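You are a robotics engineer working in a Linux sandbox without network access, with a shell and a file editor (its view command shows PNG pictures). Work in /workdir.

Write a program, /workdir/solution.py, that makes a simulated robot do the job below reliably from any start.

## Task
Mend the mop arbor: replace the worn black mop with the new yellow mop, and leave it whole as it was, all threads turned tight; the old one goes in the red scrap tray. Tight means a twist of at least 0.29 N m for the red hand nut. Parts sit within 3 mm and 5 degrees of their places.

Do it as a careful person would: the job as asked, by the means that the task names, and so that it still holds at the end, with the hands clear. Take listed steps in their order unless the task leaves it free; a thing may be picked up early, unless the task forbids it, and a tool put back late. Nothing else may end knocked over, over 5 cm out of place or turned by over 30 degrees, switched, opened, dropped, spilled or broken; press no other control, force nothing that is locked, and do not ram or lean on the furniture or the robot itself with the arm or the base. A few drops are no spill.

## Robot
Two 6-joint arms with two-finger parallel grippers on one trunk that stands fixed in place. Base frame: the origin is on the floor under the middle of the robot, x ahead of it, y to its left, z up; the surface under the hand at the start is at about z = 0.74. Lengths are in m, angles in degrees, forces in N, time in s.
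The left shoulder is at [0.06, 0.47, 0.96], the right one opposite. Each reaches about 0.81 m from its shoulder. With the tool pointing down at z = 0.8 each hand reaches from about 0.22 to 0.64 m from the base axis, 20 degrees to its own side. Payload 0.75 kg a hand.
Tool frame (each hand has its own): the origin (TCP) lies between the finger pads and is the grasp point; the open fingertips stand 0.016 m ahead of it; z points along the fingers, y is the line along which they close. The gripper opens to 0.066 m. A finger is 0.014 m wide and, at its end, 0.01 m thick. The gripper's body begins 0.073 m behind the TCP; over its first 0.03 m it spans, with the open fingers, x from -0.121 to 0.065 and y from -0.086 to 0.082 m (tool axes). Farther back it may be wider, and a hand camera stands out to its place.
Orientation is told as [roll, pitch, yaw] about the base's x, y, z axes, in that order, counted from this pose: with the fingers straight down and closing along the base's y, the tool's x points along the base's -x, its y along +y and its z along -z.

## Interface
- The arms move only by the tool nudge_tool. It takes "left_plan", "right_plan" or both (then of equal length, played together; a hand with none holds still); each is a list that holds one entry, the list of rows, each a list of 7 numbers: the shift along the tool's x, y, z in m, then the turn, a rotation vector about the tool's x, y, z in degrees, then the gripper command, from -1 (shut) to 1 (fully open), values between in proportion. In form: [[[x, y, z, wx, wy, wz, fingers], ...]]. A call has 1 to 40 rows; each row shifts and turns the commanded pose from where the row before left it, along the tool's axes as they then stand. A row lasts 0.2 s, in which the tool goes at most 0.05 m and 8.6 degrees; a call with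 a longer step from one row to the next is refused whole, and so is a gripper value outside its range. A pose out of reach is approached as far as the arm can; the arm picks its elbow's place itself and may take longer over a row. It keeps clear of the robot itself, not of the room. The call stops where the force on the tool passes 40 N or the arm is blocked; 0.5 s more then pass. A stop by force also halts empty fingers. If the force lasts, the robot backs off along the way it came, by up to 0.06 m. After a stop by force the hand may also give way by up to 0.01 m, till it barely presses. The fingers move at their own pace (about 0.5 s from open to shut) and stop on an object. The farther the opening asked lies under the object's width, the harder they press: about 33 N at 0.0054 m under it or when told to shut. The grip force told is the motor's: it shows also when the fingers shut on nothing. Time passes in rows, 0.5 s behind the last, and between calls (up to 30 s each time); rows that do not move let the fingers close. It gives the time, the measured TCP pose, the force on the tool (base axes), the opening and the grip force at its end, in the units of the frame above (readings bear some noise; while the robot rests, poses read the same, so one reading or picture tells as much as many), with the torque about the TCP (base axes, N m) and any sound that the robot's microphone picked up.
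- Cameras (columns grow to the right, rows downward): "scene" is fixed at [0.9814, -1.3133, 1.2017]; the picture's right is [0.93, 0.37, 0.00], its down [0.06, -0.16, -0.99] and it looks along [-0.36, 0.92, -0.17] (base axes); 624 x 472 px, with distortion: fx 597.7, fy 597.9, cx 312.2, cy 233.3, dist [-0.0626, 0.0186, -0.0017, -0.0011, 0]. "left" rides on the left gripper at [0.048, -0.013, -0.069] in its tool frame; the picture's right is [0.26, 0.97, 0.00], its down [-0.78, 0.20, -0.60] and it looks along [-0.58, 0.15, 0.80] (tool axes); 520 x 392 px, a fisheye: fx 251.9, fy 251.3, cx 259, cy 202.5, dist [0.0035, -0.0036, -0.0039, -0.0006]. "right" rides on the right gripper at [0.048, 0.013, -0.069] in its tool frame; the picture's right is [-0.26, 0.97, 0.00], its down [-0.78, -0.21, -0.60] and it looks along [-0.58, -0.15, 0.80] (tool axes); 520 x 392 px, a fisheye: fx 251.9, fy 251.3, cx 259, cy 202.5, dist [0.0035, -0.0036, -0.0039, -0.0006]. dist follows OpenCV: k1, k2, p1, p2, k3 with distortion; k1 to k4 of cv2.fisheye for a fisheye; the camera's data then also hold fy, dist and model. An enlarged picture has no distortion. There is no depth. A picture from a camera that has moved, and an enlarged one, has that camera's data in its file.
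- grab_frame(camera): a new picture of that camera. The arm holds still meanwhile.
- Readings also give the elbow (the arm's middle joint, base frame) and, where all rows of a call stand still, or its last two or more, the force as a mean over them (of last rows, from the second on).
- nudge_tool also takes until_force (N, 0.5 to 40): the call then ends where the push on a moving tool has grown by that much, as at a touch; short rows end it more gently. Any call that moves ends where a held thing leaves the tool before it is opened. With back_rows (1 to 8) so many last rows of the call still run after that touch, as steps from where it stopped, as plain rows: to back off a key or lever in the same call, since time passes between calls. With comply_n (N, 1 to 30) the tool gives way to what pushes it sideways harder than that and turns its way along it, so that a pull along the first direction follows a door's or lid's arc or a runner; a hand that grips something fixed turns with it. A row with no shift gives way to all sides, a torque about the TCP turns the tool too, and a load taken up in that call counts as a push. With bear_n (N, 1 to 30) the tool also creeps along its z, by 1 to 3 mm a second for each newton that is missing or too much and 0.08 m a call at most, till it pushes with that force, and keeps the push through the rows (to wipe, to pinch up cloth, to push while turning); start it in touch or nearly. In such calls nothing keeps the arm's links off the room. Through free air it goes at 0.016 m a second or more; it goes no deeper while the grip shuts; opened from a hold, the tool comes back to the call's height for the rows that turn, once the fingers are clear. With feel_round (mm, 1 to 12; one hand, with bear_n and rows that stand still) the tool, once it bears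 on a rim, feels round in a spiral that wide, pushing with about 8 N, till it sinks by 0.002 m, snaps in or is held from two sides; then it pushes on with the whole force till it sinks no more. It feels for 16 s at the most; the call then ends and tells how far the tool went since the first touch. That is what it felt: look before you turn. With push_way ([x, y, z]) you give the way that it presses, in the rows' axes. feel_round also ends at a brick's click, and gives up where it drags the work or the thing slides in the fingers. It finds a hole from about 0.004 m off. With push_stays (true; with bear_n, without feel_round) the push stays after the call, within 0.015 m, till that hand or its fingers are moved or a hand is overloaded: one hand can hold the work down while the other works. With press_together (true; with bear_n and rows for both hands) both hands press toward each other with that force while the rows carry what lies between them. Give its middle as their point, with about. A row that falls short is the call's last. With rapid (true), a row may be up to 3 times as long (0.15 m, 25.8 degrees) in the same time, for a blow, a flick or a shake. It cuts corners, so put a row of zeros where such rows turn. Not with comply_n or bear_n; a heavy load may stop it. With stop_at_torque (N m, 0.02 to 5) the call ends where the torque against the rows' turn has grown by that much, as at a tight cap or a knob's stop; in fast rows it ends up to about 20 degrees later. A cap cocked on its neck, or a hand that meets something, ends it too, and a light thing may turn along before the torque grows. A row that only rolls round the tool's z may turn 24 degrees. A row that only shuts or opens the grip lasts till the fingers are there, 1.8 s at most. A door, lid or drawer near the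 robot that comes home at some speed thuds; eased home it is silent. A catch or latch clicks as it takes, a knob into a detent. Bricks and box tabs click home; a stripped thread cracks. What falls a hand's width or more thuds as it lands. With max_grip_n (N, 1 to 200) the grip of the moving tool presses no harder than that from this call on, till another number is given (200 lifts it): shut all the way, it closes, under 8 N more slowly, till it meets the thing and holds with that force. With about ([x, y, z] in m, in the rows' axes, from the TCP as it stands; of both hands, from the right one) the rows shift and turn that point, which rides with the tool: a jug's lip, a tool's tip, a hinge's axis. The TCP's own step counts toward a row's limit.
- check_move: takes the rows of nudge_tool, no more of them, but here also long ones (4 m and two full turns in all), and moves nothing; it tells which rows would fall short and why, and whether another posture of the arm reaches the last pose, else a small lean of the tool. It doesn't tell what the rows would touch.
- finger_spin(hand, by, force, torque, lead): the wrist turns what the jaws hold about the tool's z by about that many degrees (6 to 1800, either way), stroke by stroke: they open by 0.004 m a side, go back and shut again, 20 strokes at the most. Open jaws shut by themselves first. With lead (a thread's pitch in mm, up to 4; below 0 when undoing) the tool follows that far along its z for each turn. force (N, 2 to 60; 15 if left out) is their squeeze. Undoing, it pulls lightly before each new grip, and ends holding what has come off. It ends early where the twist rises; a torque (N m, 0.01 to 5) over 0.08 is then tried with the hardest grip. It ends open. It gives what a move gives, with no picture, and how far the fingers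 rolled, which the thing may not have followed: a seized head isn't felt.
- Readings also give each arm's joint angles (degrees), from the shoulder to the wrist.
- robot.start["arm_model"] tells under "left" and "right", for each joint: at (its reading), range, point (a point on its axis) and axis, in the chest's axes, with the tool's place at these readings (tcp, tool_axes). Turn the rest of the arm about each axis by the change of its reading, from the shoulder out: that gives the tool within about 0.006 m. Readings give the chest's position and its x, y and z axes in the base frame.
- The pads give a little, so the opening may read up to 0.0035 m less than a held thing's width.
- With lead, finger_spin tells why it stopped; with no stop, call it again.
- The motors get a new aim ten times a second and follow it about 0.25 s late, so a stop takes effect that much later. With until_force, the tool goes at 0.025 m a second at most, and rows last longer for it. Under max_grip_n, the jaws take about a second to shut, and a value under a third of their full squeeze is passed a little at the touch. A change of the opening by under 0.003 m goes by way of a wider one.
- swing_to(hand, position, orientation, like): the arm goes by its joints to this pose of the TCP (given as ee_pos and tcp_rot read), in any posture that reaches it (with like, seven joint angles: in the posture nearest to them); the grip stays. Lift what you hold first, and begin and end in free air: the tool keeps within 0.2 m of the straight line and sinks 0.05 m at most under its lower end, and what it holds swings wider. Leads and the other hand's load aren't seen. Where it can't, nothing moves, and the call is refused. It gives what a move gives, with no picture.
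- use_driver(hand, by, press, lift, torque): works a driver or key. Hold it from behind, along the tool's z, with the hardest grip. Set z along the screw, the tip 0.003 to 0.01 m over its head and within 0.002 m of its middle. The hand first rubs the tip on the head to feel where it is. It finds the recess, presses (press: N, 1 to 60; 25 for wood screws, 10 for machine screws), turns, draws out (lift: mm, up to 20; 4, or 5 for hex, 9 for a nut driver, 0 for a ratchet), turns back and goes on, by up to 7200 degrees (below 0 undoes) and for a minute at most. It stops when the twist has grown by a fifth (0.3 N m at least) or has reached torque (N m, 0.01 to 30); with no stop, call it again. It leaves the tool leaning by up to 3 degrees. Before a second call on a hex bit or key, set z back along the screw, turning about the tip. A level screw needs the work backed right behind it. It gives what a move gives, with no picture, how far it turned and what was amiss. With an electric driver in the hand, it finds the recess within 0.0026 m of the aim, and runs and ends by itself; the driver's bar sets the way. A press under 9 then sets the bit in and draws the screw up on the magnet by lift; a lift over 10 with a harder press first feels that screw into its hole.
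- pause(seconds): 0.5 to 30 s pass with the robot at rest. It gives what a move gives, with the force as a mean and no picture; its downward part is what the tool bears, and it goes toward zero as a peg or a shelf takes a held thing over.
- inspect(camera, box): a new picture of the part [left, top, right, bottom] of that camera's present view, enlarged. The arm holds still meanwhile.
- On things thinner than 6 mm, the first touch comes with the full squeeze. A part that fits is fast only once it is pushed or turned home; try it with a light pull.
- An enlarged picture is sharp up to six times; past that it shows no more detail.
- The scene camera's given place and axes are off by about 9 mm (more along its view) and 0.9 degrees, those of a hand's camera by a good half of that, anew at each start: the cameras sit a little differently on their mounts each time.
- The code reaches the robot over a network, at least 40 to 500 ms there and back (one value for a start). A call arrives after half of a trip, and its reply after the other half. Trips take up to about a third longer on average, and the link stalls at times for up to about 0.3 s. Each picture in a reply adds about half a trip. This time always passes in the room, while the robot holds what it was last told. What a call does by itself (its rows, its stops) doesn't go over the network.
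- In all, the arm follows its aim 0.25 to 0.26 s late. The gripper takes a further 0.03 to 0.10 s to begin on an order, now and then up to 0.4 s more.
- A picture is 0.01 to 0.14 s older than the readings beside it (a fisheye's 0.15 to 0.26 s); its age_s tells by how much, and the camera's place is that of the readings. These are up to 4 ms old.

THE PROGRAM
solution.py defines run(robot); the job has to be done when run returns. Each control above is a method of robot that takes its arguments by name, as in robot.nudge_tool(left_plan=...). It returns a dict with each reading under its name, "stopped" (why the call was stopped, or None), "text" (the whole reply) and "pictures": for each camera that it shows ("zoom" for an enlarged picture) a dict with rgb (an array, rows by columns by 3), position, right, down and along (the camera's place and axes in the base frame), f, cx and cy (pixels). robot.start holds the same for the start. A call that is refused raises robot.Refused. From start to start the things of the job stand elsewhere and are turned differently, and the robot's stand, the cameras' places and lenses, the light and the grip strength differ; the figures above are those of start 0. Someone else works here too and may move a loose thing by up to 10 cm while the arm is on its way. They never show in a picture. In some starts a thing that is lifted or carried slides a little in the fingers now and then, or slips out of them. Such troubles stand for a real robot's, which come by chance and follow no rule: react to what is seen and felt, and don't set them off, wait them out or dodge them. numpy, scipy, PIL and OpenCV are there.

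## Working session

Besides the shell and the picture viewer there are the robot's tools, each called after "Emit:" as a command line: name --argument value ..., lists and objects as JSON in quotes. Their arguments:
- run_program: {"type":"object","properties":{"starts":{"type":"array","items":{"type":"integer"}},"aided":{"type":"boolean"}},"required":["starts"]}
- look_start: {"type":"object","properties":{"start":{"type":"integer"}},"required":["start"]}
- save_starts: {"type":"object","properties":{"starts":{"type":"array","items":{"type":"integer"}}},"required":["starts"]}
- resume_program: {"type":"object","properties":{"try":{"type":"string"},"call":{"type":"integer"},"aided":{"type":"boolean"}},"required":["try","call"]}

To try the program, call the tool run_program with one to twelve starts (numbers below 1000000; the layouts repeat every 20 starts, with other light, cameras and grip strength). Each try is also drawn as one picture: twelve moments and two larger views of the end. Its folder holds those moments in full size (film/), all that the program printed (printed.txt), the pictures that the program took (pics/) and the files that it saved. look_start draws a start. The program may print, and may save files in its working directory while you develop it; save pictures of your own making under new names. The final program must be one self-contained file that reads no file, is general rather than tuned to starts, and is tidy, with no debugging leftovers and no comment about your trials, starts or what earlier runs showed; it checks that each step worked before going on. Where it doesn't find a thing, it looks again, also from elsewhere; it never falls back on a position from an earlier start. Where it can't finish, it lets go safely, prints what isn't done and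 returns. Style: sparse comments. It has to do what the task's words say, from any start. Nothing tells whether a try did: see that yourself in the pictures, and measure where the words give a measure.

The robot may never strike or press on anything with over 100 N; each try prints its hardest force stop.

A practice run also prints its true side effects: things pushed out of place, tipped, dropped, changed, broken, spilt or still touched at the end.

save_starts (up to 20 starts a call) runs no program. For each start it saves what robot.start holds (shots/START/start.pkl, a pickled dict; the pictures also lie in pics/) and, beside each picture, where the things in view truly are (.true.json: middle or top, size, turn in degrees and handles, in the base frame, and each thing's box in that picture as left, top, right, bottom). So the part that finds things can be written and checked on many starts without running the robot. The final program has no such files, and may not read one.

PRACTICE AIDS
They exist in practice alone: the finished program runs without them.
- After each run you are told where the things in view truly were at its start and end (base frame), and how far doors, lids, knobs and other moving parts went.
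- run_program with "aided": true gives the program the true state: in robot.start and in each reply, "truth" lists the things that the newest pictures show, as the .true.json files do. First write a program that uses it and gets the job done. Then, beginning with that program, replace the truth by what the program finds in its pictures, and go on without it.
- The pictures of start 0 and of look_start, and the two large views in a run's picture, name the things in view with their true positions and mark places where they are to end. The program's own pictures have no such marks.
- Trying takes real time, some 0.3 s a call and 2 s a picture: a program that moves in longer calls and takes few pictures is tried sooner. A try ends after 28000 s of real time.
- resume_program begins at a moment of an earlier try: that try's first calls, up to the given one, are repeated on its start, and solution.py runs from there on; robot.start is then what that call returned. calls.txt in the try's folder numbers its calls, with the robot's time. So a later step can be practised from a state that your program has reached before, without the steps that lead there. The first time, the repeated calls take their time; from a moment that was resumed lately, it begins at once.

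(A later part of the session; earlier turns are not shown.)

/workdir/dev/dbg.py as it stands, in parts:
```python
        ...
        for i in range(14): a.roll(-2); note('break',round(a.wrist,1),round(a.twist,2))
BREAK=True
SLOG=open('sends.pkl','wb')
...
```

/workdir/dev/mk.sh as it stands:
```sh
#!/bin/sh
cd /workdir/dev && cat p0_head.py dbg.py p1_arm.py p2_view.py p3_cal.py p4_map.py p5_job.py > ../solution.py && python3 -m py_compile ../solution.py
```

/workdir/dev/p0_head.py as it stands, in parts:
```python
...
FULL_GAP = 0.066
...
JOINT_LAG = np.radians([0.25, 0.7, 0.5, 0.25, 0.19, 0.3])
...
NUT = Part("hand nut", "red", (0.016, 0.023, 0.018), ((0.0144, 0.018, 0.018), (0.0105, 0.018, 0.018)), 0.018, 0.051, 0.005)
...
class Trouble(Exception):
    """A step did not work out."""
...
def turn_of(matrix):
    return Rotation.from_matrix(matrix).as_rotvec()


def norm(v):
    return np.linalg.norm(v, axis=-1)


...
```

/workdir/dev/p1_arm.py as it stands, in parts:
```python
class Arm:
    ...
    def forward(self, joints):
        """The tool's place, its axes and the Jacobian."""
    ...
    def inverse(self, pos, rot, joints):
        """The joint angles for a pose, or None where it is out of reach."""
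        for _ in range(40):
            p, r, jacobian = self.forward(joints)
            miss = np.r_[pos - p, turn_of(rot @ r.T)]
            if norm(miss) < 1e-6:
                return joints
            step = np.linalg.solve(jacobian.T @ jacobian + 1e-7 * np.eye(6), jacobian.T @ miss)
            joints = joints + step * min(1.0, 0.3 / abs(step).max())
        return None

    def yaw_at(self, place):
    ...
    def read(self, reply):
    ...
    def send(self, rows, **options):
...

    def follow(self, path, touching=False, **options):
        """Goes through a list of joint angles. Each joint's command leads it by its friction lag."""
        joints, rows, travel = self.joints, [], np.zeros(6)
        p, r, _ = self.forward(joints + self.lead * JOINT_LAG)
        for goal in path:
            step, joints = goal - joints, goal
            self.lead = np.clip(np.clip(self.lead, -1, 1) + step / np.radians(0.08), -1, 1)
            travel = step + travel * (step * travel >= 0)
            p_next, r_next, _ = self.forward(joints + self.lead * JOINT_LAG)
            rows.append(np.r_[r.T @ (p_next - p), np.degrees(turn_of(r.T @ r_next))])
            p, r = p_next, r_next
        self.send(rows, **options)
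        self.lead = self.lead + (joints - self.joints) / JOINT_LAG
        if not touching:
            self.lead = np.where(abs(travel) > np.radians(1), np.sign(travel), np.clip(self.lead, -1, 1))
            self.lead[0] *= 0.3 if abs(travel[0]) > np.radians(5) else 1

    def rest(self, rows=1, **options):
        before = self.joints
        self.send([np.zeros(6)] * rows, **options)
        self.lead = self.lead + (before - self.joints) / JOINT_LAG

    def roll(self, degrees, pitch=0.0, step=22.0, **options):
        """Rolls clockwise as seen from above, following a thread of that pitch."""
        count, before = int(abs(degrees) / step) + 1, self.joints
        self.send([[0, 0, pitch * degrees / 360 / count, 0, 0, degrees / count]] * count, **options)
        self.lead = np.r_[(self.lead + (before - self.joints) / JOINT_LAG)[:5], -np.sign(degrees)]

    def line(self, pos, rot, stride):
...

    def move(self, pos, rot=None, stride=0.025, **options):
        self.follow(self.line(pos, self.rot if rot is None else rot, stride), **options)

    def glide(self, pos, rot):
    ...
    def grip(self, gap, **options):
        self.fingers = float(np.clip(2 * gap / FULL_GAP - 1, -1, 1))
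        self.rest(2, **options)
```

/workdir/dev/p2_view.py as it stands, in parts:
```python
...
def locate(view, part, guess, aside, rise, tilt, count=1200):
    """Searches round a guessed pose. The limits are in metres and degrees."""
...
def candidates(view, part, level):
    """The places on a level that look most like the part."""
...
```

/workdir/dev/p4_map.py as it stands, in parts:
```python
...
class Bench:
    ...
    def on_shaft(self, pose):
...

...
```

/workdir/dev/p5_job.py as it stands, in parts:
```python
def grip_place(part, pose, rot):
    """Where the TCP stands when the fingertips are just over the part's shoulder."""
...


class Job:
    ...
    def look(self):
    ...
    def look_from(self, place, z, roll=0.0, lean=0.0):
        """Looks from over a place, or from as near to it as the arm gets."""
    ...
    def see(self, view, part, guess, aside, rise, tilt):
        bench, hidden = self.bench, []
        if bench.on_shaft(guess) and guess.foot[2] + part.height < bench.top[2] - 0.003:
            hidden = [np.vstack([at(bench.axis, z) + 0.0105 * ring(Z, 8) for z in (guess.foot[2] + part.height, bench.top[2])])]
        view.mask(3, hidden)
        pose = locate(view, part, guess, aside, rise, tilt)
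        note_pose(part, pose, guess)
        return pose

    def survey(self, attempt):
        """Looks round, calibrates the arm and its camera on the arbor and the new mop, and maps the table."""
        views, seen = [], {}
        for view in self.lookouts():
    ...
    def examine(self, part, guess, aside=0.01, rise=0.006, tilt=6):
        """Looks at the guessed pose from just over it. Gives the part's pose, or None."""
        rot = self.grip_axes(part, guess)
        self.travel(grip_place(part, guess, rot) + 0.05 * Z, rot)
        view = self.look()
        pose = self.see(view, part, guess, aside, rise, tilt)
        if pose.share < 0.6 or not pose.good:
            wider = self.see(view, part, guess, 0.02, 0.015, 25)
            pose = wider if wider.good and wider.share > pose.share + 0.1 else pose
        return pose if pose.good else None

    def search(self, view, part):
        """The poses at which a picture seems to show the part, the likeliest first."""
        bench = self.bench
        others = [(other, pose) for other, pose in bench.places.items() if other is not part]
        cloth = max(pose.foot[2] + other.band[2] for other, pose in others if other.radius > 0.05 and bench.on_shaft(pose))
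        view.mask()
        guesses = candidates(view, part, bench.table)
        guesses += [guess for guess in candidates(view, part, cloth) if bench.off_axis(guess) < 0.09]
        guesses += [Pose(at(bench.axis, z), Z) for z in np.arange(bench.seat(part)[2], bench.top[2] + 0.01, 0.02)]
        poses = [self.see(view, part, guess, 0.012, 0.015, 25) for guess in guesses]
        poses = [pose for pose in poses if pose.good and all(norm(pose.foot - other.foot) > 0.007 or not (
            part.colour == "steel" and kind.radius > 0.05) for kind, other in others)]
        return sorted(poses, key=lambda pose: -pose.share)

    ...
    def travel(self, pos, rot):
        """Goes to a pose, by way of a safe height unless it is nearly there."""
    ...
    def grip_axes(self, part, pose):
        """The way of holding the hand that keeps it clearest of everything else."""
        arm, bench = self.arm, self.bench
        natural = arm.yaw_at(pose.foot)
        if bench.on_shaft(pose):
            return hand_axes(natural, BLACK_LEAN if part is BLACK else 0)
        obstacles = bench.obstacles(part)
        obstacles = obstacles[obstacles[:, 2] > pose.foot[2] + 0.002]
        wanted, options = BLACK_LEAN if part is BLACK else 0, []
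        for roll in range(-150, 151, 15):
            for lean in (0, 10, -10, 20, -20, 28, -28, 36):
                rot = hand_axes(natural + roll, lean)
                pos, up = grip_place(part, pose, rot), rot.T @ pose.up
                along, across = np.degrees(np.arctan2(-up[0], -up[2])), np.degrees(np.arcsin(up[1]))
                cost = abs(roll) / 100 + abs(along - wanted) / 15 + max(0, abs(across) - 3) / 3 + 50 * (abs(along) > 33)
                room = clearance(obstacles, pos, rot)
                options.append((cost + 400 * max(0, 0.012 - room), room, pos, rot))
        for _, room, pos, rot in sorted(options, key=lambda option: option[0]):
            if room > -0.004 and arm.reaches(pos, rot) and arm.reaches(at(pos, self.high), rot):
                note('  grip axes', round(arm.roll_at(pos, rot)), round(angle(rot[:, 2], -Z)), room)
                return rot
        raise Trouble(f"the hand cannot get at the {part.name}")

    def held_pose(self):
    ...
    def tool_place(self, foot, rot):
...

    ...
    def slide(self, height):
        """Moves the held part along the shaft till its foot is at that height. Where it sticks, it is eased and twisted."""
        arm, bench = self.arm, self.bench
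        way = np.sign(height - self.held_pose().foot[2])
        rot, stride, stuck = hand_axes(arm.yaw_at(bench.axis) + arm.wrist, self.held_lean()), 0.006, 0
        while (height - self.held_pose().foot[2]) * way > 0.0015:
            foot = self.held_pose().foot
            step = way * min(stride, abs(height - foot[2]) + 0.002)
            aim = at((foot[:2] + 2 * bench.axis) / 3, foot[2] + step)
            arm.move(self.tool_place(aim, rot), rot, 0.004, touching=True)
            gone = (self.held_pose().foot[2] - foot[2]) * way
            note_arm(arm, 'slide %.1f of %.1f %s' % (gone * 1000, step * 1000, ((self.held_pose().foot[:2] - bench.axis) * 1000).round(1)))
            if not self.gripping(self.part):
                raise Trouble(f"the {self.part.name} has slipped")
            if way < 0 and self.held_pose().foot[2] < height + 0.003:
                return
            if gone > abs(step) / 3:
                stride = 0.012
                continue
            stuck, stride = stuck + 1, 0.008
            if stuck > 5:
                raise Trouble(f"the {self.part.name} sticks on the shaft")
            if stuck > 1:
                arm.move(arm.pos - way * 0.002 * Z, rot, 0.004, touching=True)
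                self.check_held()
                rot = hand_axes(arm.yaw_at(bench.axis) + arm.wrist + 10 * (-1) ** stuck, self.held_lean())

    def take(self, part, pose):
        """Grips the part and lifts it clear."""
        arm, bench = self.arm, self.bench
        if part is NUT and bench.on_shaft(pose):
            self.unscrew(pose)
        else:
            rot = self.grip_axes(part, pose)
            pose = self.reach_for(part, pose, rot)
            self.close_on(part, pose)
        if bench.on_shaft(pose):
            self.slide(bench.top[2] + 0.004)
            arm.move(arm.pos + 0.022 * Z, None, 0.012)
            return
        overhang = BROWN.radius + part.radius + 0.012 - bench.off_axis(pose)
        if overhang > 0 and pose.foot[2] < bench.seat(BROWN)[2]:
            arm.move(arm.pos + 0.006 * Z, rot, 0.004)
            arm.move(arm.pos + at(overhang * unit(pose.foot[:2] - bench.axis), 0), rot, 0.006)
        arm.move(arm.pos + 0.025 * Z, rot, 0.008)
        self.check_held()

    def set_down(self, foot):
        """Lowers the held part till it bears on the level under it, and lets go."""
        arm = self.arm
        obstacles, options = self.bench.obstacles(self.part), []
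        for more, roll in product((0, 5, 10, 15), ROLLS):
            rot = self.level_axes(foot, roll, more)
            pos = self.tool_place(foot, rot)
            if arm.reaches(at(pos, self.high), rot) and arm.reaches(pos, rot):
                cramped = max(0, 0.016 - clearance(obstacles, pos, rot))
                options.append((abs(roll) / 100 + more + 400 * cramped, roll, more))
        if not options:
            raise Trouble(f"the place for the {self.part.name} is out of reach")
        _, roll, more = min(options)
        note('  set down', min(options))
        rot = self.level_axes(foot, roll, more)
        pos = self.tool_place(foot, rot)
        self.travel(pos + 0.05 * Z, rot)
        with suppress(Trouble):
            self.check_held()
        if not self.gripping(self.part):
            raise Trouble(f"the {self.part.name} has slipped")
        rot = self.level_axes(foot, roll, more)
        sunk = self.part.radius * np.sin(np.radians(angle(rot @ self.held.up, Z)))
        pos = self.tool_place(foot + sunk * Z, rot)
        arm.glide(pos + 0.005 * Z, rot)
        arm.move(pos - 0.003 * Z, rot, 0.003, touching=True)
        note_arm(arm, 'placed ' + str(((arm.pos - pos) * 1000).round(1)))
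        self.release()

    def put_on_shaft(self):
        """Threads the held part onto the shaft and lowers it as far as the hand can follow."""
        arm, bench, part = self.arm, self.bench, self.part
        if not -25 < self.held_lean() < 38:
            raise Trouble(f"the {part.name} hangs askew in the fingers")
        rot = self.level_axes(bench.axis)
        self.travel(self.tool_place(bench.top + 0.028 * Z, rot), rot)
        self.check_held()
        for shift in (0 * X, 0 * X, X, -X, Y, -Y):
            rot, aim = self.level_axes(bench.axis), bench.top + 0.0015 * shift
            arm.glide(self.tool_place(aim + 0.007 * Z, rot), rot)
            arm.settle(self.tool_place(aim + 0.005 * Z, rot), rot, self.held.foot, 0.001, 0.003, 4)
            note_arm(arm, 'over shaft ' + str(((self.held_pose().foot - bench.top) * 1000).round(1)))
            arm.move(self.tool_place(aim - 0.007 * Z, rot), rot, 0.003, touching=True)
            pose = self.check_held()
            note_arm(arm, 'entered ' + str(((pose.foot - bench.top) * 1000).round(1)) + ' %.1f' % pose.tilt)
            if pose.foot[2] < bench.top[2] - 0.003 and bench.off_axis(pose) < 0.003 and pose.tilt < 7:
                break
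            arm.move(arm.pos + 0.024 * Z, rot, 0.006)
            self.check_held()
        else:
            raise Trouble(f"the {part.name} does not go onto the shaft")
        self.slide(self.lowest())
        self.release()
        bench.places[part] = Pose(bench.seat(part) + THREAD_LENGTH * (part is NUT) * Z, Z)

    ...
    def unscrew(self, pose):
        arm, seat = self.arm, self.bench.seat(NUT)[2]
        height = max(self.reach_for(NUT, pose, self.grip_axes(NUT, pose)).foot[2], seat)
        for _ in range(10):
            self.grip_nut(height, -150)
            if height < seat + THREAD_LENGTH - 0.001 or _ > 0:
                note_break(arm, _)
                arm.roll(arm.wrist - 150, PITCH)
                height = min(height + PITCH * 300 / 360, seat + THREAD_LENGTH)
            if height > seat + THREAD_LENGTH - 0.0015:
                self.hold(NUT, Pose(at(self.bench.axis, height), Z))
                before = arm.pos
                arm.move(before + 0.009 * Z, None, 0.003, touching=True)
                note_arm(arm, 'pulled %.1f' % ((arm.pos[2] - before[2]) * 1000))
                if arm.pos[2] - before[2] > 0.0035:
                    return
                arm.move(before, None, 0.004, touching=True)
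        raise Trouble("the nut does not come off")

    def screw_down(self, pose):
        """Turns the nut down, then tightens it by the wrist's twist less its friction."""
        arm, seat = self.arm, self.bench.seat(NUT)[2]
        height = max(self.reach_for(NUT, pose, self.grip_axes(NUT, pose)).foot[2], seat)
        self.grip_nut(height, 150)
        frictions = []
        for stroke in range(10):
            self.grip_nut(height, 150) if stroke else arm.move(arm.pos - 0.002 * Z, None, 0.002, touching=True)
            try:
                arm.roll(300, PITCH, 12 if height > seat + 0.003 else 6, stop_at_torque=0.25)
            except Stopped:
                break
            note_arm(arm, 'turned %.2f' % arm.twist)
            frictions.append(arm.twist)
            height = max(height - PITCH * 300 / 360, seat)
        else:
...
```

```bash
cd /workdir/dev; python3 - <<'E'
s=open('p1_arm.py').read()
s=s.replace('''    def follow(self, path, touching=False, **options):
        """Goes through a list of joint angles. Each joint's command leads it by its friction lag."""''','''    def follow(self, path, free_below=np.inf):
        """Goes through joint angles. Each command leads its joint by the friction lag, and by more where it pushes."""''')
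s=s.replace('''        self.send(rows, **options)
        self.lead = self.lead + (joints - self.joints) / JOINT_LAG
        if not touching:''','''        self.send(rows)
        self.lead = self.lead + (joints - self.joints) / JOINT_LAG
        if norm(self.force) < free_below:''')
a=s.index("    def rest(self"); b=s.index("    def roll(self")
s=s[:a]+'''    def rest(self, rows=1, **options):
        """Stands still without pushing."""
        before = self.joints
        p, r, _ = self.forward(before + self.lead * JOINT_LAG)
        self.send([row_between(p, r, *self.forward(before)[:2])] + [np.zeros(6)] * (rows - 1), **options)
        self.lead = (before - self.joints) / JOINT_LAG

'''+s[b:]
s=s.replace("rows.append(np.r_[r.T @ (p_next - p), np.degrees(turn_of(r.T @ r_next))])","rows.append(row_between(p, r, p_next, r_next))")
s='''def row_between(pos, rot, next_pos, next_rot):
    return np.r_[rot.T @ (next_pos - pos), np.degrees(turn_of(rot.T @ next_rot))]


'''+s
s=s.replace('''    def move(self, pos, rot=None, stride=0.025, **options):
        self.follow(self.line(pos, self.rot if rot is None else rot, stride), **options)
''','''    def move(self, pos, rot=None, stride=0.025, free_below=np.inf):
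        self.follow(self.line(pos, self.rot if rot is None else rot, stride), free_below)

    def press(self, pos, rot=None):
        """A slow move that may end in touch."""
        self.move(pos, rot, 0.003, 0)
''')
s=s.replace('''        self.fingers = float(np.clip(2 * gap / FULL_GAP - 1, -1, 1))
''','''        if abs(self.lead).max() > 1.2:
            self.rest()
        self.fingers = float(np.clip(2 * gap / FULL_GAP - 1, -1, 1))
''')
open('p1_arm.py','w').write(s)

s=open('p5_job.py').read()
s=s.replace("arm.move(self.tool_place(aim, rot), rot, 0.004, touching=True)","arm.move(self.tool_place(aim, rot), rot, 0.004, free_below=13)")
s=s.replace("arm.move(arm.pos - way * 0.002 * Z, rot, 0.004, touching=True)","arm.press(arm.pos - way * 0.002 * Z, rot)")
s=s.replace("arm.move(pos - 0.003 * Z, rot, 0.003, touching=True)","arm.press(pos - 0.001 * Z, rot)")
s=s.replace("arm.move(self.tool_place(aim - 0.007 * Z, rot), rot, 0.003, touching=True)","arm.press(self.tool_place(aim - 0.007 * Z, rot), rot)")
s=s.replace("arm.move(before + 0.009 * Z, None, 0.003, touching=True)","arm.press(before + 0.007 * Z)").replace("before[2] > 0.0035","before[2] > 0.0025")
s=s.replace("                arm.move(before, None, 0.004, touching=True)\n","")
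s=s.replace("arm.move(arm.pos - 0.002 * Z, None, 0.002, touching=True)","arm.press(arm.pos - 0.0015 * Z)")
s=s.replace("step = way * min(stride, abs(height - foot[2]) + 0.002)","step = way * min(stride, abs(height - foot[2]) + 0.001)")
s=s.replace("        if bench.on_shaft(guess) and guess.foot[2] + part.height < bench.top[2] - 0.003:","        if bench.on_shaft(guess) and part is not NUT and guess.foot[2] + part.height < bench.top[2] - 0.003:")
s=s.replace('''        pose = locate(view, part, guess, aside, rise, tilt)
''','''        pose = locate(view, part, guess, aside, rise, tilt)
        if part is NUT and bench.on_shaft(pose) and self.held is None:
            # The nut's ring is too small to tell its distance, but its line of sight crosses the shaft.
            sight = pose.foot + part.height * Z - view.pos
            sight = sight / sight[2]
            pose.foot = pose.foot + sight * ((bench.axis - pose.foot[:2]) @ sight[:2]) / (sight[:2] @ sight[:2] + 0.02)
''')
s=s.replace('''        rot = self.grip_axes(part, guess)
        self.travel(grip_place(part, guess, rot) + 0.05 * Z, rot)
        view = self.look()
''','''        rot = self.grip_axes(part, guess)
        if rot is None:
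            view = self.look_from(guess.foot, self.high)
        else:
            self.travel(grip_place(part, guess, rot) + 0.05 * Z, rot)
            view = self.look()
''')
s=s.replace('''        raise Trouble(f"the hand cannot get at the {part.name}")
''','''        return None
''').replace('keeps it clearest of everything else."""','keeps it clearest of everything else, or None."""')
s=s.replace('''            rot = self.grip_axes(part, pose)
            pose = self.reach_for''','''            rot = self.grip_axes(part, pose)
            if rot is None:
                raise Trouble(f"the hand cannot get at the {part.name}")
            pose = self.reach_for''')
s=s.replace("guesses = candidates(view, part, bench.table)","guesses = [guess for guess in candidates(view, part, bench.table) if norm(guess.foot[:2] - self.arm.shoulder[:2]) < 0.7]")
open('p5_job.py','w').write(s)
E
grep -n touching p?_*.py; sed -i 's/^BREAK=True/BREAK=False/' dbg.py; ./mk.sh
cat > summ.py <<'E'
import sys,glob,re,os
for d in sorted(glob.glob(f'/workdir/runs/{sys.argv[1]}_*'),key=lambda s:int(s.split('start')[1])):
    if not os.path.exists(d+'/out.txt'): continue
    L=open(d+'/out.txt').read().split('\n'); print(os.path.basename(d),open(d+'/printed.txt').read().strip()[:70] if os.path.exists(d+'/printed.txt') else '')
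    part=''
    for i,l in enumerate(L):
        if l.startswith('=='): part=l[3:]
        if l.startswith('TROUBLE'):
            l=re.sub(r'stopped in row \d+ \(left hand\): ','',l); l=re.sub(r'(; the commanded.*one|\(the readings.*?\))','',l); print('   ',i+1,part.rsplit(' ',1)[0],'|',l[8:])
        if l.startswith('tight'): print('   ',l[:16])
E
```

```text
(no output)
```

Emit:
run_program --starts '[0,1,2,3,4,5]' --aided true

```text
start 0: the program ran to its end; ended at 981 s after 605 calls; force stops 0; side effects: none; picture: runs/020_start0/film.png
truly, at the start (base frame, m): brown arbor mop middle [0.347, 0.126, 0.781], turned -45.0 degrees; new yellow mop middle [0.302, 0.445, 0.751], turned -168.0 degrees; blue arbor mop middle [0.347, 0.126, 0.825], turned -45.0 degrees; white arbor mop middle [0.347, 0.126, 0.847], turned -45.0 degrees; steel clamp flange middle [0.347, 0.126, 0.864], turned -45.0 degrees; brass collar middle [0.347, 0.126, 0.876], turned -45.0 degrees; red hand nut middle [0.347, 0.126, 0.891], turned -45.0 degrees; worn black mop middle [0.347, 0.126, 0.803], turned -45.0 degrees; red scrap tray top [0.587, 0.084, 0.744], turned -45.0 degrees; red scrap tray middle [0.587, 0.084, 0.755], turned -45.0 degrees
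truly, at the end (base frame, m): brown arbor mop middle [0.347, 0.126, 0.781], turned -45.0 degrees; new yellow mop middle [0.346, 0.126, 0.803], turned 163.0 degrees; blue arbor mop middle [0.346, 0.126, 0.825], turned -15.0 degrees; white arbor mop middle [0.346, 0.126, 0.847], turned -46.0 degrees; steel clamp flange middle [0.346, 0.126, 0.864], turned -61.0 degrees; brass collar middle [0.347, 0.126, 0.876], turned -45.0 degrees; red hand nut middle [0.347, 0.126, 0.891], turned -166.0 degrees; worn black mop middle [0.585, 0.084, 0.755], turned -32.0 degrees; red scrap tray top [0.588, 0.083, 0.744], turned -45.0 degrees; red scrap tray middle [0.588, 0.083, 0.755], turned -45.0 degrees
The yellow mop is on, the nut is tight and the black mop is in the scrap tray.

start 1: the program ran to its end; ended at 839 s after 599 calls; force stops 0; side effects: none; picture: runs/020_start1/film.png
truly, at the start (base frame, m): brown arbor mop middle [0.347, 0.126, 0.781], turned -45.0 degrees; new yellow mop middle [0.288, 0.3, 0.751], turned 120.0 degrees; blue arbor mop middle [0.347, 0.126, 0.825], turned -45.0 degrees; white arbor mop middle [0.347, 0.126, 0.847], turned -45.0 degrees; steel clamp flange middle [0.347, 0.126, 0.864], turned -45.0 degrees; brass collar middle [0.347, 0.126, 0.876], turned -45.0 degrees; red hand nut middle [0.347, 0.126, 0.891], turned -45.0 degrees; worn black mop middle [0.347, 0.126, 0.803], turned -45.0 degrees; red scrap tray top [0.587, 0.084, 0.744], turned -45.0 degrees; red scrap tray middle [0.587, 0.084, 0.755], turned -45.0 degrees
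truly, at the end (base frame, m): brown arbor mop middle [0.346, 0.126, 0.781], turned -45.0 degrees; new yellow mop middle [0.347, 0.126, 0.803], turned 92.0 degrees; blue arbor mop middle [0.346, 0.126, 0.825], turned -64.0 degrees; white arbor mop middle [0.346, 0.126, 0.847], turned -46.0 degrees; steel clamp flange middle [0.346, 0.126, 0.864], turned -60.0 degrees; brass collar middle [0.347, 0.127, 0.876], turned -45.0 degrees; red hand nut middle [0.347, 0.126, 0.891], turned -154.0 degrees; worn black mop middle [0.585, 0.086, 0.755], turned -27.0 degrees; red scrap tray top [0.587, 0.084, 0.744], turned -45.0 degrees; red scrap tray middle [0.587, 0.084, 0.755], turned -45.0 degrees
The yellow mop is on, the nut is tight and the black mop is in the scrap tray.

start 2: the program ran to its end; ended at 934 s after 565 calls; force stops 0; side effects: none; picture: runs/020_start2/film.png
truly, at the start (base frame, m): brown arbor mop middle [0.347, 0.126, 0.781], turned -45.0 degrees; new yellow mop middle [0.305, 0.416, 0.751], turned -149.0 degrees; blue arbor mop middle [0.347, 0.126, 0.825], turned -45.0 degrees; white arbor mop middle [0.347, 0.126, 0.847], turned -45.0 degrees; steel clamp flange middle [0.347, 0.126, 0.864], turned -45.0 degrees; brass collar middle [0.347, 0.126, 0.876], turned -45.0 degrees; red hand nut middle [0.347, 0.126, 0.891], turned -45.0 degrees; worn black mop middle [0.347, 0.126, 0.803], turned -45.0 degrees; red scrap tray top [0.587, 0.084, 0.744], turned -45.0 degrees; leaflet middle [0.658, 0.448, 0.873], turned -44.0 degrees; red scrap tray middle [0.587, 0.084, 0.755], turned -45.0 degrees
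truly, at the end (base frame, m): brown arbor mop middle [0.347, 0.126, 0.781], turned -45.0 degrees; new yellow mop middle [0.346, 0.126, 0.803], turned 173.0 degrees; blue arbor mop middle [0.347, 0.127, 0.825], turned -43.0 degrees; white arbor mop middle [0.346, 0.127, 0.847], turned -61.0 degrees; steel clamp flange middle [0.346, 0.127, 0.864], turned -42.0 degrees; red hand nut middle [0.347, 0.126, 0.891], turned 135.0 degrees; worn black mop middle [0.588, 0.08, 0.755], turned -31.0 degrees; red scrap tray top [0.587, 0.084, 0.744], turned -45.0 degrees; red scrap tray middle [0.587, 0.084, 0.755], turned -45.0 degrees
The yellow mop is on, the nut is tight and the black mop is in the scrap tray.

start 3: the program ran to its end; ended at 855 s after 613 calls; force stops 0; side effects: none; picture: runs/020_start3/film.png
truly, at the start (base frame, m): brown arbor mop middle [0.347, 0.176, 0.781], turned -45.0 degrees; new yellow mop middle [0.316, 0.401, 0.751], turned 146.0 degrees; blue arbor mop middle [0.347, 0.176, 0.825], turned -45.0 degrees; white arbor mop middle [0.347, 0.176, 0.847], turned -45.0 degrees; steel clamp flange middle [0.347, 0.176, 0.864], turned -45.0 degrees; brass collar middle [0.347, 0.176, 0.876], turned -45.0 degrees; red hand nut middle [0.347, 0.176, 0.891], turned -45.0 degrees; worn black mop middle [0.347, 0.176, 0.803], turned -45.0 degrees; red scrap tray top [0.587, 0.134, 0.744], turned -45.0 degrees; leaflet middle [0.667, 0.497, 0.873], turned -45.0 degrees
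truly, at the end (base frame, m): brown arbor mop middle [0.346, 0.175, 0.781], turned -45.0 degrees; new yellow mop middle [0.346, 0.176, 0.803], turned 118.0 degrees; blue arbor mop middle [0.346, 0.176, 0.825], turned -45.0 degrees; white arbor mop middle [0.347, 0.177, 0.847], turned -61.0 degrees; steel clamp flange middle [0.346, 0.177, 0.864], turned -31.0 degrees; brass collar middle [0.346, 0.177, 0.876], turned 118.0 degrees; red hand nut middle [0.347, 0.176, 0.891], turned 165.0 degrees; worn black mop middle [0.595, 0.129, 0.755], turned -31.0 degrees; red scrap tray top [0.587, 0.134, 0.744], turned -45.0 degrees; red scrap tray middle [0.587, 0.134, 0.755], turned -45.0 degrees
The yellow mop is on, the nut is tight and the black mop is in the scrap tray.

start 4: the program ran to its end; ended at 939 s after 562 calls; force stops 0; side effects: none; picture: runs/020_start4/film.png
truly, at the start (base frame, m): brown arbor mop middle [0.347, 0.176, 0.781], turned -45.0 degrees; new yellow mop middle [0.286, 0.357, 0.751], turned -11.0 degrees; blue arbor mop middle [0.347, 0.176, 0.825], turned -45.0 degrees; white arbor mop middle [0.347, 0.176, 0.847], turned -45.0 degrees; steel clamp flange middle [0.347, 0.176, 0.864], turned -45.0 degrees; brass collar middle [0.347, 0.176, 0.876], turned -45.0 degrees; red hand nut middle [0.347, 0.176, 0.891], turned -45.0 degrees; worn black mop middle [0.347, 0.176, 0.803], turned -45.0 degrees; red scrap tray top [0.587, 0.134, 0.744], turned -45.0 degrees; leaflet middle [0.637, 0.509, 0.873], turned -43.0 degrees
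truly, at the end (base frame, m): brown arbor mop middle [0.346, 0.175, 0.781], turned -45.0 degrees; new yellow mop middle [0.346, 0.176, 0.803], turned -46.0 degrees; blue arbor mop middle [0.346, 0.176, 0.825], turned -138.0 degrees; white arbor mop middle [0.346, 0.176, 0.847], turned -44.0 degrees; steel clamp flange middle [0.346, 0.176, 0.864], turned -45.0 degrees; brass collar middle [0.347, 0.176, 0.876], turned -135.0 degrees; red hand nut middle [0.347, 0.176, 0.891], turned -168.0 degrees; worn black mop middle [0.586, 0.133, 0.755], turned -28.0 degrees; red scrap tray top [0.587, 0.134, 0.744], turned -45.0 degrees; red scrap tray middle [0.587, 0.134, 0.755], turned -45.0 degrees
The yellow mop is on, the nut is tight and the black mop is in the scrap tray.

start 5: the program ran to its end; ended at 820 s after 560 calls; force stops 0; side effects: none; picture: runs/020_start5/film.png
truly, at the start (base frame, m): brown arbor mop middle [0.347, 0.126, 0.781], turned -45.0 degrees; new yellow mop middle [0.313, 0.351, 0.751], turned -74.0 degrees; blue arbor mop middle [0.347, 0.126, 0.825], turned -45.0 degrees; white arbor mop middle [0.347, 0.126, 0.847], turned -45.0 degrees; steel clamp flange middle [0.347, 0.126, 0.864], turned -45.0 degrees; brass collar middle [0.347, 0.126, 0.876], turned -45.0 degrees; red hand nut middle [0.347, 0.126, 0.891], turned -45.0 degrees; worn black mop middle [0.347, 0.126, 0.803], turned -45.0 degrees; red scrap tray top [0.587, 0.084, 0.744], turned -45.0 degrees; leaflet middle [0.665, 0.445, 0.873], turned -44.0 degrees; red scrap tray middle [0.587, 0.084, 0.755], turned -45.0 degrees
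truly, at the end (base frame, m): brown arbor mop middle [0.347, 0.127, 0.781], turned -45.0 degrees; new yellow mop middle [0.346, 0.127, 0.803], turned -99.0 degrees; blue arbor mop middle [0.347, 0.127, 0.825], turned -31.0 degrees; white arbor mop middle [0.347, 0.126, 0.847], turned -60.0 degrees; steel clamp flange middle [0.346, 0.127, 0.864], turned -45.0 degrees; brass collar middle [0.347, 0.127, 0.876], turned -45.0 degrees; red hand nut middle [0.347, 0.126, 0.891], turned -168.0 degrees; worn black mop middle [0.588, 0.084, 0.755], turned -30.0 degrees; red scrap tray top [0.587, 0.084, 0.744], turned -45.0 degrees; red scrap tray middle [0.587, 0.084, 0.755], turned -45.0 degrees
The yellow mop is on, the nut is tight and the black mop is in the scrap tray.
```

```bash
cd /workdir/dev; python3 summ.py 020
```

```text
020_start0 The yellow mop is on, the nut is tight and the black mop is in the scr
    tight 0.71 0.16 
020_start1 The yellow mop is on, the nut is tight and the black mop is in the scr
    157 blue mop 0 | the held thing left the tool 474.7 [0.3681 0.4602 0.9123]
    tight 0.66 0.12 
020_start2 The yellow mop is on, the nut is tight and the black mop is in the scr
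    tight 0.67 0.15 
020_start3 The yellow mop is on, the nut is tight and the black mop is in the scr
    tight 0.72 0.19 
020_start4 The yellow mop is on, the nut is tight and the black mop is in the scr
    tight 0.63 0.18 
020_start5 The yellow mop is on, the nut is tight and the black mop is in the scr
    tight 0.70 0.15 
```

```bash
cd /workdir; ls; ls dev; cat dev/mk.sh; wc -l dev/p*.py dev/dbg.py; cat dev/p0_head.py; cat dev/dbg.py
```

```text
__pycache__
dev
pics
runs
shots
solution.py
start0
arm.py
boxfit.py
brief.py
cal1.py
cal2.py
dbg.py
e1.py
e2.py
e3.py
e4.py
e5.py
e6.py
e7.py
e8.py
e_job.py
fing.py
kin.py
lag.py
lag2.py
lib0.py
mk.sh
mont.py
old_p4.py
old_p5.py
p0_head.py
p1_arm.py
p2_view.py
p3_cal.py
p4_map.py
p5_job.py
sees.py
st.py
summ.py
t1.py
t10.py
t11.py
t12.py
t13.py
t2.py
t3.py
t4.py
t5.py
t6.py
t7.py
t8.py
t9.py
tb.py
x0.pkl
x3.pkl
x8.pkl
z0.pkl
z3.pkl
z8.pkl
#!/bin/sh
cd /workdir/dev && cat p0_head.py dbg.py p1_arm.py p2_view.py p3_cal.py p4_map.py p5_job.py > ../solution.py && python3 -m py_compile ../solution.py
  109 dev/p0_head.py
  175 dev/p1_arm.py
  292 dev/p2_view.py
   66 dev/p3_cal.py
  126 dev/p4_map.py
  552 dev/p5_job.py
   39 dev/dbg.py
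 1359 total
"""Replace the worn mop on a polishing arbor, using the left arm and its hand camera."""
from contextlib import suppress
from dataclasses import dataclass
from functools import lru_cache
from itertools import chain, product

import cv2
import numpy as np
from scipy.optimize import least_squares
from scipy.spatial.transform import Rotation

X, Y, Z = np.eye(3)
DOWN = np.diag([-1.0, 1.0, -1.0])
TABLE = 0.74
WORK_AREA = ((0.12, -0.15), (0.75, 0.87))
CELL = 0.003
TRAY_WIDTH, TRAY_HEIGHT, TRAY_FLOOR = 0.19, 0.03, 0.004
FULL_GAP = 0.066
TIP = 0.016
PAD = np.array([0.002, 0.0, 0.012])
PALM = 0.073
PITCH, THREAD_LENGTH = 0.0015, 0.006
TIGHTENING = 0.45
JOINT_LAG = np.radians([0.25, 0.7, 0.5, 0.25, 0.19, 0.3])
JOINT_SLOP = np.radians([0.06, 0.14, 0.12, 0.2, 0.08, 0.1])
FINGER = np.array([[-0.002, 0.0, 0.016], [0.009, 0.0, 0.016], [0.009, 0.003, 0.016], [-0.002, 0.003, 0.016],
                   [-0.023, 0.004, -0.055], [0.022, 0.004, -0.055], [0.027, 0.006, -0.047], [0.027, 0.027, -0.047],
                   [-0.023, 0.028, -0.055], [0.02, 0.006, -0.075], [0.02, 0.028, -0.075], [-0.02, 0.006, -0.075]])
# Boxes in the tool's axes round the gripper's body, its camera, the open fingers and their tips.
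HAND = np.array([[[-0.121, -0.086, -1.0], [0.065, 0.082, -PALM]], [[0.025, -0.04, -1.0], [0.072, 0.015, -0.055]],
                 [[-0.025, -0.062, -1.0], [0.027, 0.062, -0.035]], [[-0.006, -0.046, -1.0], [0.012, 0.046, TIP]]])
STAND_EDGE = (0.19, 0.87)


@dataclass(frozen=True)
class Part:
    """A round part. Heights count from its foot; a rim is (radius, top, bottom)."""
    name: str
    colour: str
    band: tuple
    rims: tuple
    height: float
    grip_width: float
    grip_level: float

    @property
    def radius(self):
        return max(self.rims[0][0], self.grip_width / 2)


def mop(colour, radius=0.0697):
    rims = ((radius, 0.012, 0.0), (0.0247, 0.022, 0.012), (0.011, 0.022, 0.022))
    return Part(colour + " mop", colour, (0.032, 0.064, 0.012), rims, 0.022, 0.05, 0.0135)


BROWN, BLUE, WHITE, YELLOW = map(mop, ("brown", "blue", "white", "yellow"))
BLACK = mop("black", 0.0685)
FLANGE = Part("clamp flange", "steel", (0.025, 0.038, 0.004),
              ((0.0397, 0.004, 0.0), (0.0218, 0.012, 0.004), (0.0107, 0.012, 0.012)), 0.012, 0.044, 0.005)
COLLAR = Part("collar", "brass", (0.012, 0.017, 0.012),
              ((0.0178, 0.012, 0.0), (0.0178, 0.012, 0.012), (0.0107, 0.012, 0.012)), 0.012, 0.036, 0.0025)
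NUT = Part("hand nut", "red", (0.016, 0.023, 0.018), ((0.0144, 0.018, 0.018), (0.0105, 0.018, 0.018)), 0.018, 0.051, 0.005)
STACK = (BROWN, BLACK, BLUE, WHITE, FLANGE, COLLAR, NUT)
PARKED = (NUT, COLLAR, FLANGE, WHITE, BLUE)
BLACK_LEAN = 28
ROLLS = (0, 30, -30, 60, -60, 90, -90, 120, -120)
SEAT = dict(zip(STACK, 0.03 + np.cumsum([0.0] + [part.height for part in STACK[:-1]])))
SEAT[YELLOW] = SEAT[BLACK]
SHAFT_TOP = SEAT[NUT] + 0.02
TOP_MOP = Part("top mop", "white", WHITE.band, WHITE.rims[:1], 0.022, 0.05, 0.012)


class Trouble(Exception):
    """A step did not work out."""


class Stopped(Trouble):
    """The robot ended a move early."""


def turn(vector):
    return Rotation.from_rotvec(vector).as_matrix()


def turn_of(matrix):
    return Rotation.from_matrix(matrix).as_rotvec()


def norm(v):
    return np.linalg.norm(v, axis=-1)


def unit(v):
    return v / np.maximum(norm(v), 1e-12)[..., None]


def at(xy, z):
    return np.array([xy[0], xy[1], z])


def angle(a, b):
    return np.degrees(np.arccos(np.clip(unit(a) @ unit(b), -1, 1)))


def hand_axes(yaw, lean=0.0):
    """Fingers down, yawed; a positive lean swings the fingertips away from the camera's side."""
    return turn(Z * np.radians(yaw)) @ turn(-Y * np.radians(lean)) @ DOWN


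import pickle
np.set_printoptions(precision=4, suppress=True, linewidth=200)
LOG=open('out.txt','w',buffering=1)
VLOG=open('views.pkl','wb')
LAST={}
def note(*a):
    print(*[round(float(x),4) if isinstance(x,(float,np.floating)) else (x.round(4 if abs(x).max()<2 else 1) if isinstance(x,np.ndarray) else x) for x in a],file=LOG)
def note_arm(a,t):
    note(t,'t',a.reply['time'],'pos',a.pos,'z',np.degrees(a.rot[:2,2]).round(1),'F',a.force.round(1),'gap',a.gap,'q6',round(a.wrist),[l for l in a.reply['text'].split('\n') if not l.startswith(('left_','right_','chest','time','left joints','stopped','stops so'))] or '')
def note_view(v,reply,tag=''):
    d={k:x for k,x in vars(v).items() if k not in('smooth','clear','edges')}
    LAST['truth']=d['truth']=[t for t in reply.get('truth',[]) if 'centre' in t]; d['tag']=tag; d['time']=reply.get('time'); LAST['n']=LAST.get('n',-1)+1
    LAST.setdefault('T',{}); [LAST['T'].setdefault(t['name'],np.array(t['centre'])) for t in d['truth']]
    pickle.dump(d,VLOG); VLOG.flush()
def note_keep(**d):
    pickle.dump(dict(keep=d,n=LAST.get('n')),VLOG); VLOG.flush()
def note_frame(b):
    T=LAST['T']
    if 'red hand nut' in T and 'new yellow mop' in T:
        a,y=T['red hand nut'][:2],T['new yellow mop'][:2]; d0=y-a; d1=b.places[YELLOW].foot[:2]-b.axis
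        R=turn(Z*(np.arctan2(d1[1],d1[0])-np.arctan2(d0[1],d0[0])))
        LAST['M']=lambda p: R@(np.array(p)-at(a,0.74))+at(b.axis,b.table)
def note_pose(part,p,g):
    t=[t for t in LAST.get('truth',[]) if all(w in t['name'] for w in part.name.split())]; e=''
    if t and 'M' in LAST: e='err %s true tilt %s'%(((p.foot+part.height/2*p.up-LAST['M'](t[0]['centre']))*1000).round(1),t[0]['tilt'])
    note('  see',LAST['n'],part.name,p.foot,'tilt %.1f share %.2f tint %.2f'%(p.tilt,p.share,p.tint),'moved',((p.foot-g.foot)*1000).round(1),e)
    note_keep(what='see',part=part.name,guess=(g.foot,g.up),pose=(p.foot,p.up,p.share,p.tint))
def note_job(j): LAST['job']=j
def note_break(a,k):
    if k==0 and BREAK:
        for i in range(14): a.roll(-2); note('break',round(a.wrist,1),round(a.twist,2))
BREAK=False
SLOG=open('sends.pkl','wb')
def note_send(a,rows,options,reply):
    if a.side=='left':
        pickle.dump(dict(rows=np.array(rows),options=options,q=a.joints.copy(),pos=a.read_pos,rot=a.read_rot,F=a.force,M=reply['left_moment'],stopped=reply['stopped'],t=reply['time'],gap=a.gap,fingers=a.fingers,text=reply['text']),SLOG); SLOG.flush()
        if reply['stopped']: note_arm(a,'STOP '+reply['stopped'][:90])
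```

```bash
cd /workdir; cat dev/p1_arm.py
```

```text
def row_between(pos, rot, next_pos, next_rot):
    return np.r_[rot.T @ (next_pos - pos), np.degrees(turn_of(rot.T @ next_rot))]


class Arm:
    """One arm. Its pose is the reading corrected by the joint offsets that the camera finds."""

    def __init__(self, robot, side):
        self.robot, self.side = robot, side
        model = robot.start["arm_model"][side]
        chest, axes = np.array(robot.start["chest position"]), np.array(robot.start["chest axes"])
        self.used = [i for i, (low, high) in enumerate(model["range"]) if high > low]
        self.home = np.radians(model["at"])[self.used]
        self.limits = np.radians(model["range"])[self.used]
        self.points = chest + np.array(model["point"])[self.used] @ axes
        self.spins = unit(np.array(model["axis"])[self.used] @ axes)
        self.home_pos = chest + np.array(model["tcp"]) @ axes
        self.home_rot = Rotation.from_matrix((np.array(model["tool_axes"]) @ axes).T).as_matrix()
        self.shoulder = self.points[1]
        self.offsets = np.zeros(6)
        self.lead = np.zeros(6)
        self.fingers = 1.0
        self.read(robot.start)

    def forward(self, joints):
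        """The tool's place, its axes and the Jacobian."""
        rot, shift, spins, points = np.eye(3), np.zeros(3), [], []
        for step, spin, point in zip(turn(self.spins * (joints - self.home)[:, None]), self.spins, self.points):
            spins.append(rot @ spin)
            points.append(rot @ point + shift)
            shift, rot = shift + rot @ (point - step @ point), rot @ step
        pos = rot @ self.home_pos + shift
        return pos, rot @ self.home_rot, np.vstack([np.cross(spins, pos - np.array(points)).T, np.transpose(spins)])

    def inverse(self, pos, rot, joints):
        """The joint angles for a pose, or None where it is out of reach."""
        for _ in range(40):
            p, r, jacobian = self.forward(joints)
            miss = np.r_[pos - p, turn_of(rot @ r.T)]
            if norm(miss) < 1e-6:
                return joints
            step = np.linalg.solve(jacobian.T @ jacobian + 1e-7 * np.eye(6), jacobian.T @ miss)
            joints = joints + step * min(1.0, 0.3 / abs(step).max())
        return None

    def yaw_at(self, place):
        """The hand's yaw over a place at which its wrist is not rolled."""
        return np.degrees(np.arctan2(place[1] - self.shoulder[1], place[0] - self.shoulder[0]))

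    def roll_at(self, pos, rot):
        yaw = np.degrees(np.arctan2(-rot[0, 1], rot[1, 1]))
        return (yaw - self.yaw_at(pos) + 180) % 360 - 180

    def reaches(self, pos, rot):
        joints = self.inverse(pos, rot, np.radians([-self.yaw_at(pos), 15, 85, 0, 80, self.roll_at(pos, rot)]))
        if joints is None:
            return False
        margins = np.minimum(joints - self.offsets - self.limits[:, 0], self.limits[:, 1] - joints + self.offsets)
        return margins.min() > np.radians(4) and joints[2] < np.radians(152)

    def read(self, reply):
        side = self.side
        self.reply = reply
        self.read_pos = np.array(reply[side + "_ee_pos"])
        self.read_rot = Rotation.from_euler("xyz", reply[side + "_tcp_rot"], degrees=True).as_matrix() @ DOWN
        coarse = np.radians(reply[side + "_joint angles"])[self.used]
        fine = self.inverse(self.read_pos, self.read_rot, coarse)
        self.joints = coarse if fine is None or abs(fine - coarse).max() > 0.02 else fine
        self.gap = reply[side + "_finger_gap"]
        self.force = np.array(reply.get(side + "_mean force", reply[side + "_force"]))
        self.twist = -np.array(reply[side + "_moment"]) @ self.read_rot[:, 2]
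        self.wrist = np.degrees(self.joints[5] + self.offsets[5])
        self.pos, self.rot, _ = self.forward(self.joints + self.offsets)

    def send(self, rows, **options):
        for first in range(0, len(rows), 40):
            plan = [[float(v) for v in row] + [self.fingers] for row in rows[first:first + 40]]
            try:
                reply = self.robot.nudge_tool(**{self.side + "_plan": [plan]}, **options)
            except self.robot.Refused as refusal:
                raise Trouble(f"a move was refused: {refusal}") from refusal
            self.read(reply)
            note_send(self, plan, options, reply)
            if reply["stopped"]:
                self.lead[:] = 0
                raise Stopped(reply["stopped"])

    def follow(self, path, free_below=np.inf):
        """Goes through joint angles. Each command leads its joint by the friction lag, and by more where it pushes."""
        joints, rows, travel = self.joints, [], np.zeros(6)
        p, r, _ = self.forward(joints + self.lead * JOINT_LAG)
        for goal in path:
            step, joints = goal - joints, goal
            self.lead = np.clip(np.clip(self.lead, -1, 1) + step / np.radians(0.08), -1, 1)
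            travel = step + travel * (step * travel >= 0)
            p_next, r_next, _ = self.forward(joints + self.lead * JOINT_LAG)
            rows.append(row_between(p, r, p_next, r_next))
            p, r = p_next, r_next
        self.send(rows)
        self.lead = self.lead + (joints - self.joints) / JOINT_LAG
        if norm(self.force) < free_below:
            self.lead = np.where(abs(travel) > np.radians(1), np.sign(travel), np.clip(self.lead, -1, 1))
            self.lead[0] *= 0.3 if abs(travel[0]) > np.radians(5) else 1

    def rest(self, rows=1, **options):
        """Stands still without pushing."""
        before = self.joints
        p, r, _ = self.forward(before + self.lead * JOINT_LAG)
        self.send([row_between(p, r, *self.forward(before)[:2])] + [np.zeros(6)] * (rows - 1), **options)
        self.lead = (before - self.joints) / JOINT_LAG

    def roll(self, degrees, pitch=0.0, step=22.0, **options):
        """Rolls clockwise as seen from above, following a thread of that pitch."""
        count, before = int(abs(degrees) / step) + 1, self.joints
        self.send([[0, 0, pitch * degrees / 360 / count, 0, 0, degrees / count]] * count, **options)
        self.lead = np.r_[(self.lead + (before - self.joints) / JOINT_LAG)[:5], -np.sign(degrees)]

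    def line(self, pos, rot, stride):
        swing = turn_of(self.rot.T @ rot)
        count = int(max(1, np.ceil(norm(pos - self.pos) / stride), np.ceil(np.degrees(norm(swing)) / 6.0)))
        joints, path = self.joints + self.offsets, []
        for share in np.arange(1, count + 1) / count:
            joints = self.inverse(self.pos + share * (pos - self.pos), self.rot @ turn(share * swing), joints)
            if joints is None:
                raise Trouble("a pose is out of reach")
            path.append(joints - self.offsets)
        return path

    def move(self, pos, rot=None, stride=0.025, free_below=np.inf):
        self.follow(self.line(pos, self.rot if rot is None else rot, stride), free_below)

    def press(self, pos, rot=None):
        """A slow move that may end in touch."""
        self.move(pos, rot, 0.003, 0)

    def glide(self, pos, rot):
        """Comes down to a pose in ever shorter stages, aiming anew for each."""
        for height in (0.03, 0.015, 0.006):
            if self.pos[2] - pos[2] > height + 0.004:
                self.move(pos + height * Z, rot, 0.008)
        self.move(pos, rot, 0.004)

    def settle(self, pos, rot, point=TIP * Z, within=0.0008, height=0.0015, tries=8):
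        """Brings a point of the tool home, moving as few of the sticky joints as it can."""
        goal = pos + rot @ point
        for _ in range(tries):
            lever = self.rot @ point
            miss = np.r_[goal - self.pos - lever, turn_of(rot @ self.rot.T)]
            scale = np.array([within, within, height, 0.014, 0.014, 0.05])
            if max(norm(miss[:2]) / within, abs(miss[2]) / height, norm(miss[3:5]) / 0.016) < 1:
                return True
            if norm(miss[:3]) > 0.006 or norm(miss[3:]) > 0.05:
                self.move(pos, rot, 0.012)
                continue
            jacobian = self.forward(self.joints + self.offsets)[2]
            jacobian[:3] += np.cross(jacobian[3:].T, lever).T
            best = None
            for choice in range(63, 0, -1):
                free = (choice >> np.arange(6)) % 2 == 1
                step = np.zeros(6)
                step[free] = np.linalg.lstsq(jacobian[:, free] / scale[:, None], miss / scale, rcond=None)[0]
                slop = JOINT_SLOP * free * np.where(step * self.lead > 0, 1.0, 1.6)
                cost = (((jacobian @ step - miss) / scale) ** 2).sum() + ((jacobian * slop / scale[:, None]) ** 2).sum()
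                if best is None or cost < best[0] and abs(step).max() < 0.05:
                    best = cost, step
            self.follow([self.joints + best[1]] * 2)
        return False

    def grip(self, gap, **options):
        if abs(self.lead).max() > 1.2:
            self.rest()
        self.fingers = float(np.clip(2 * gap / FULL_GAP - 1, -1, 1))
        self.rest(2, **options)
```

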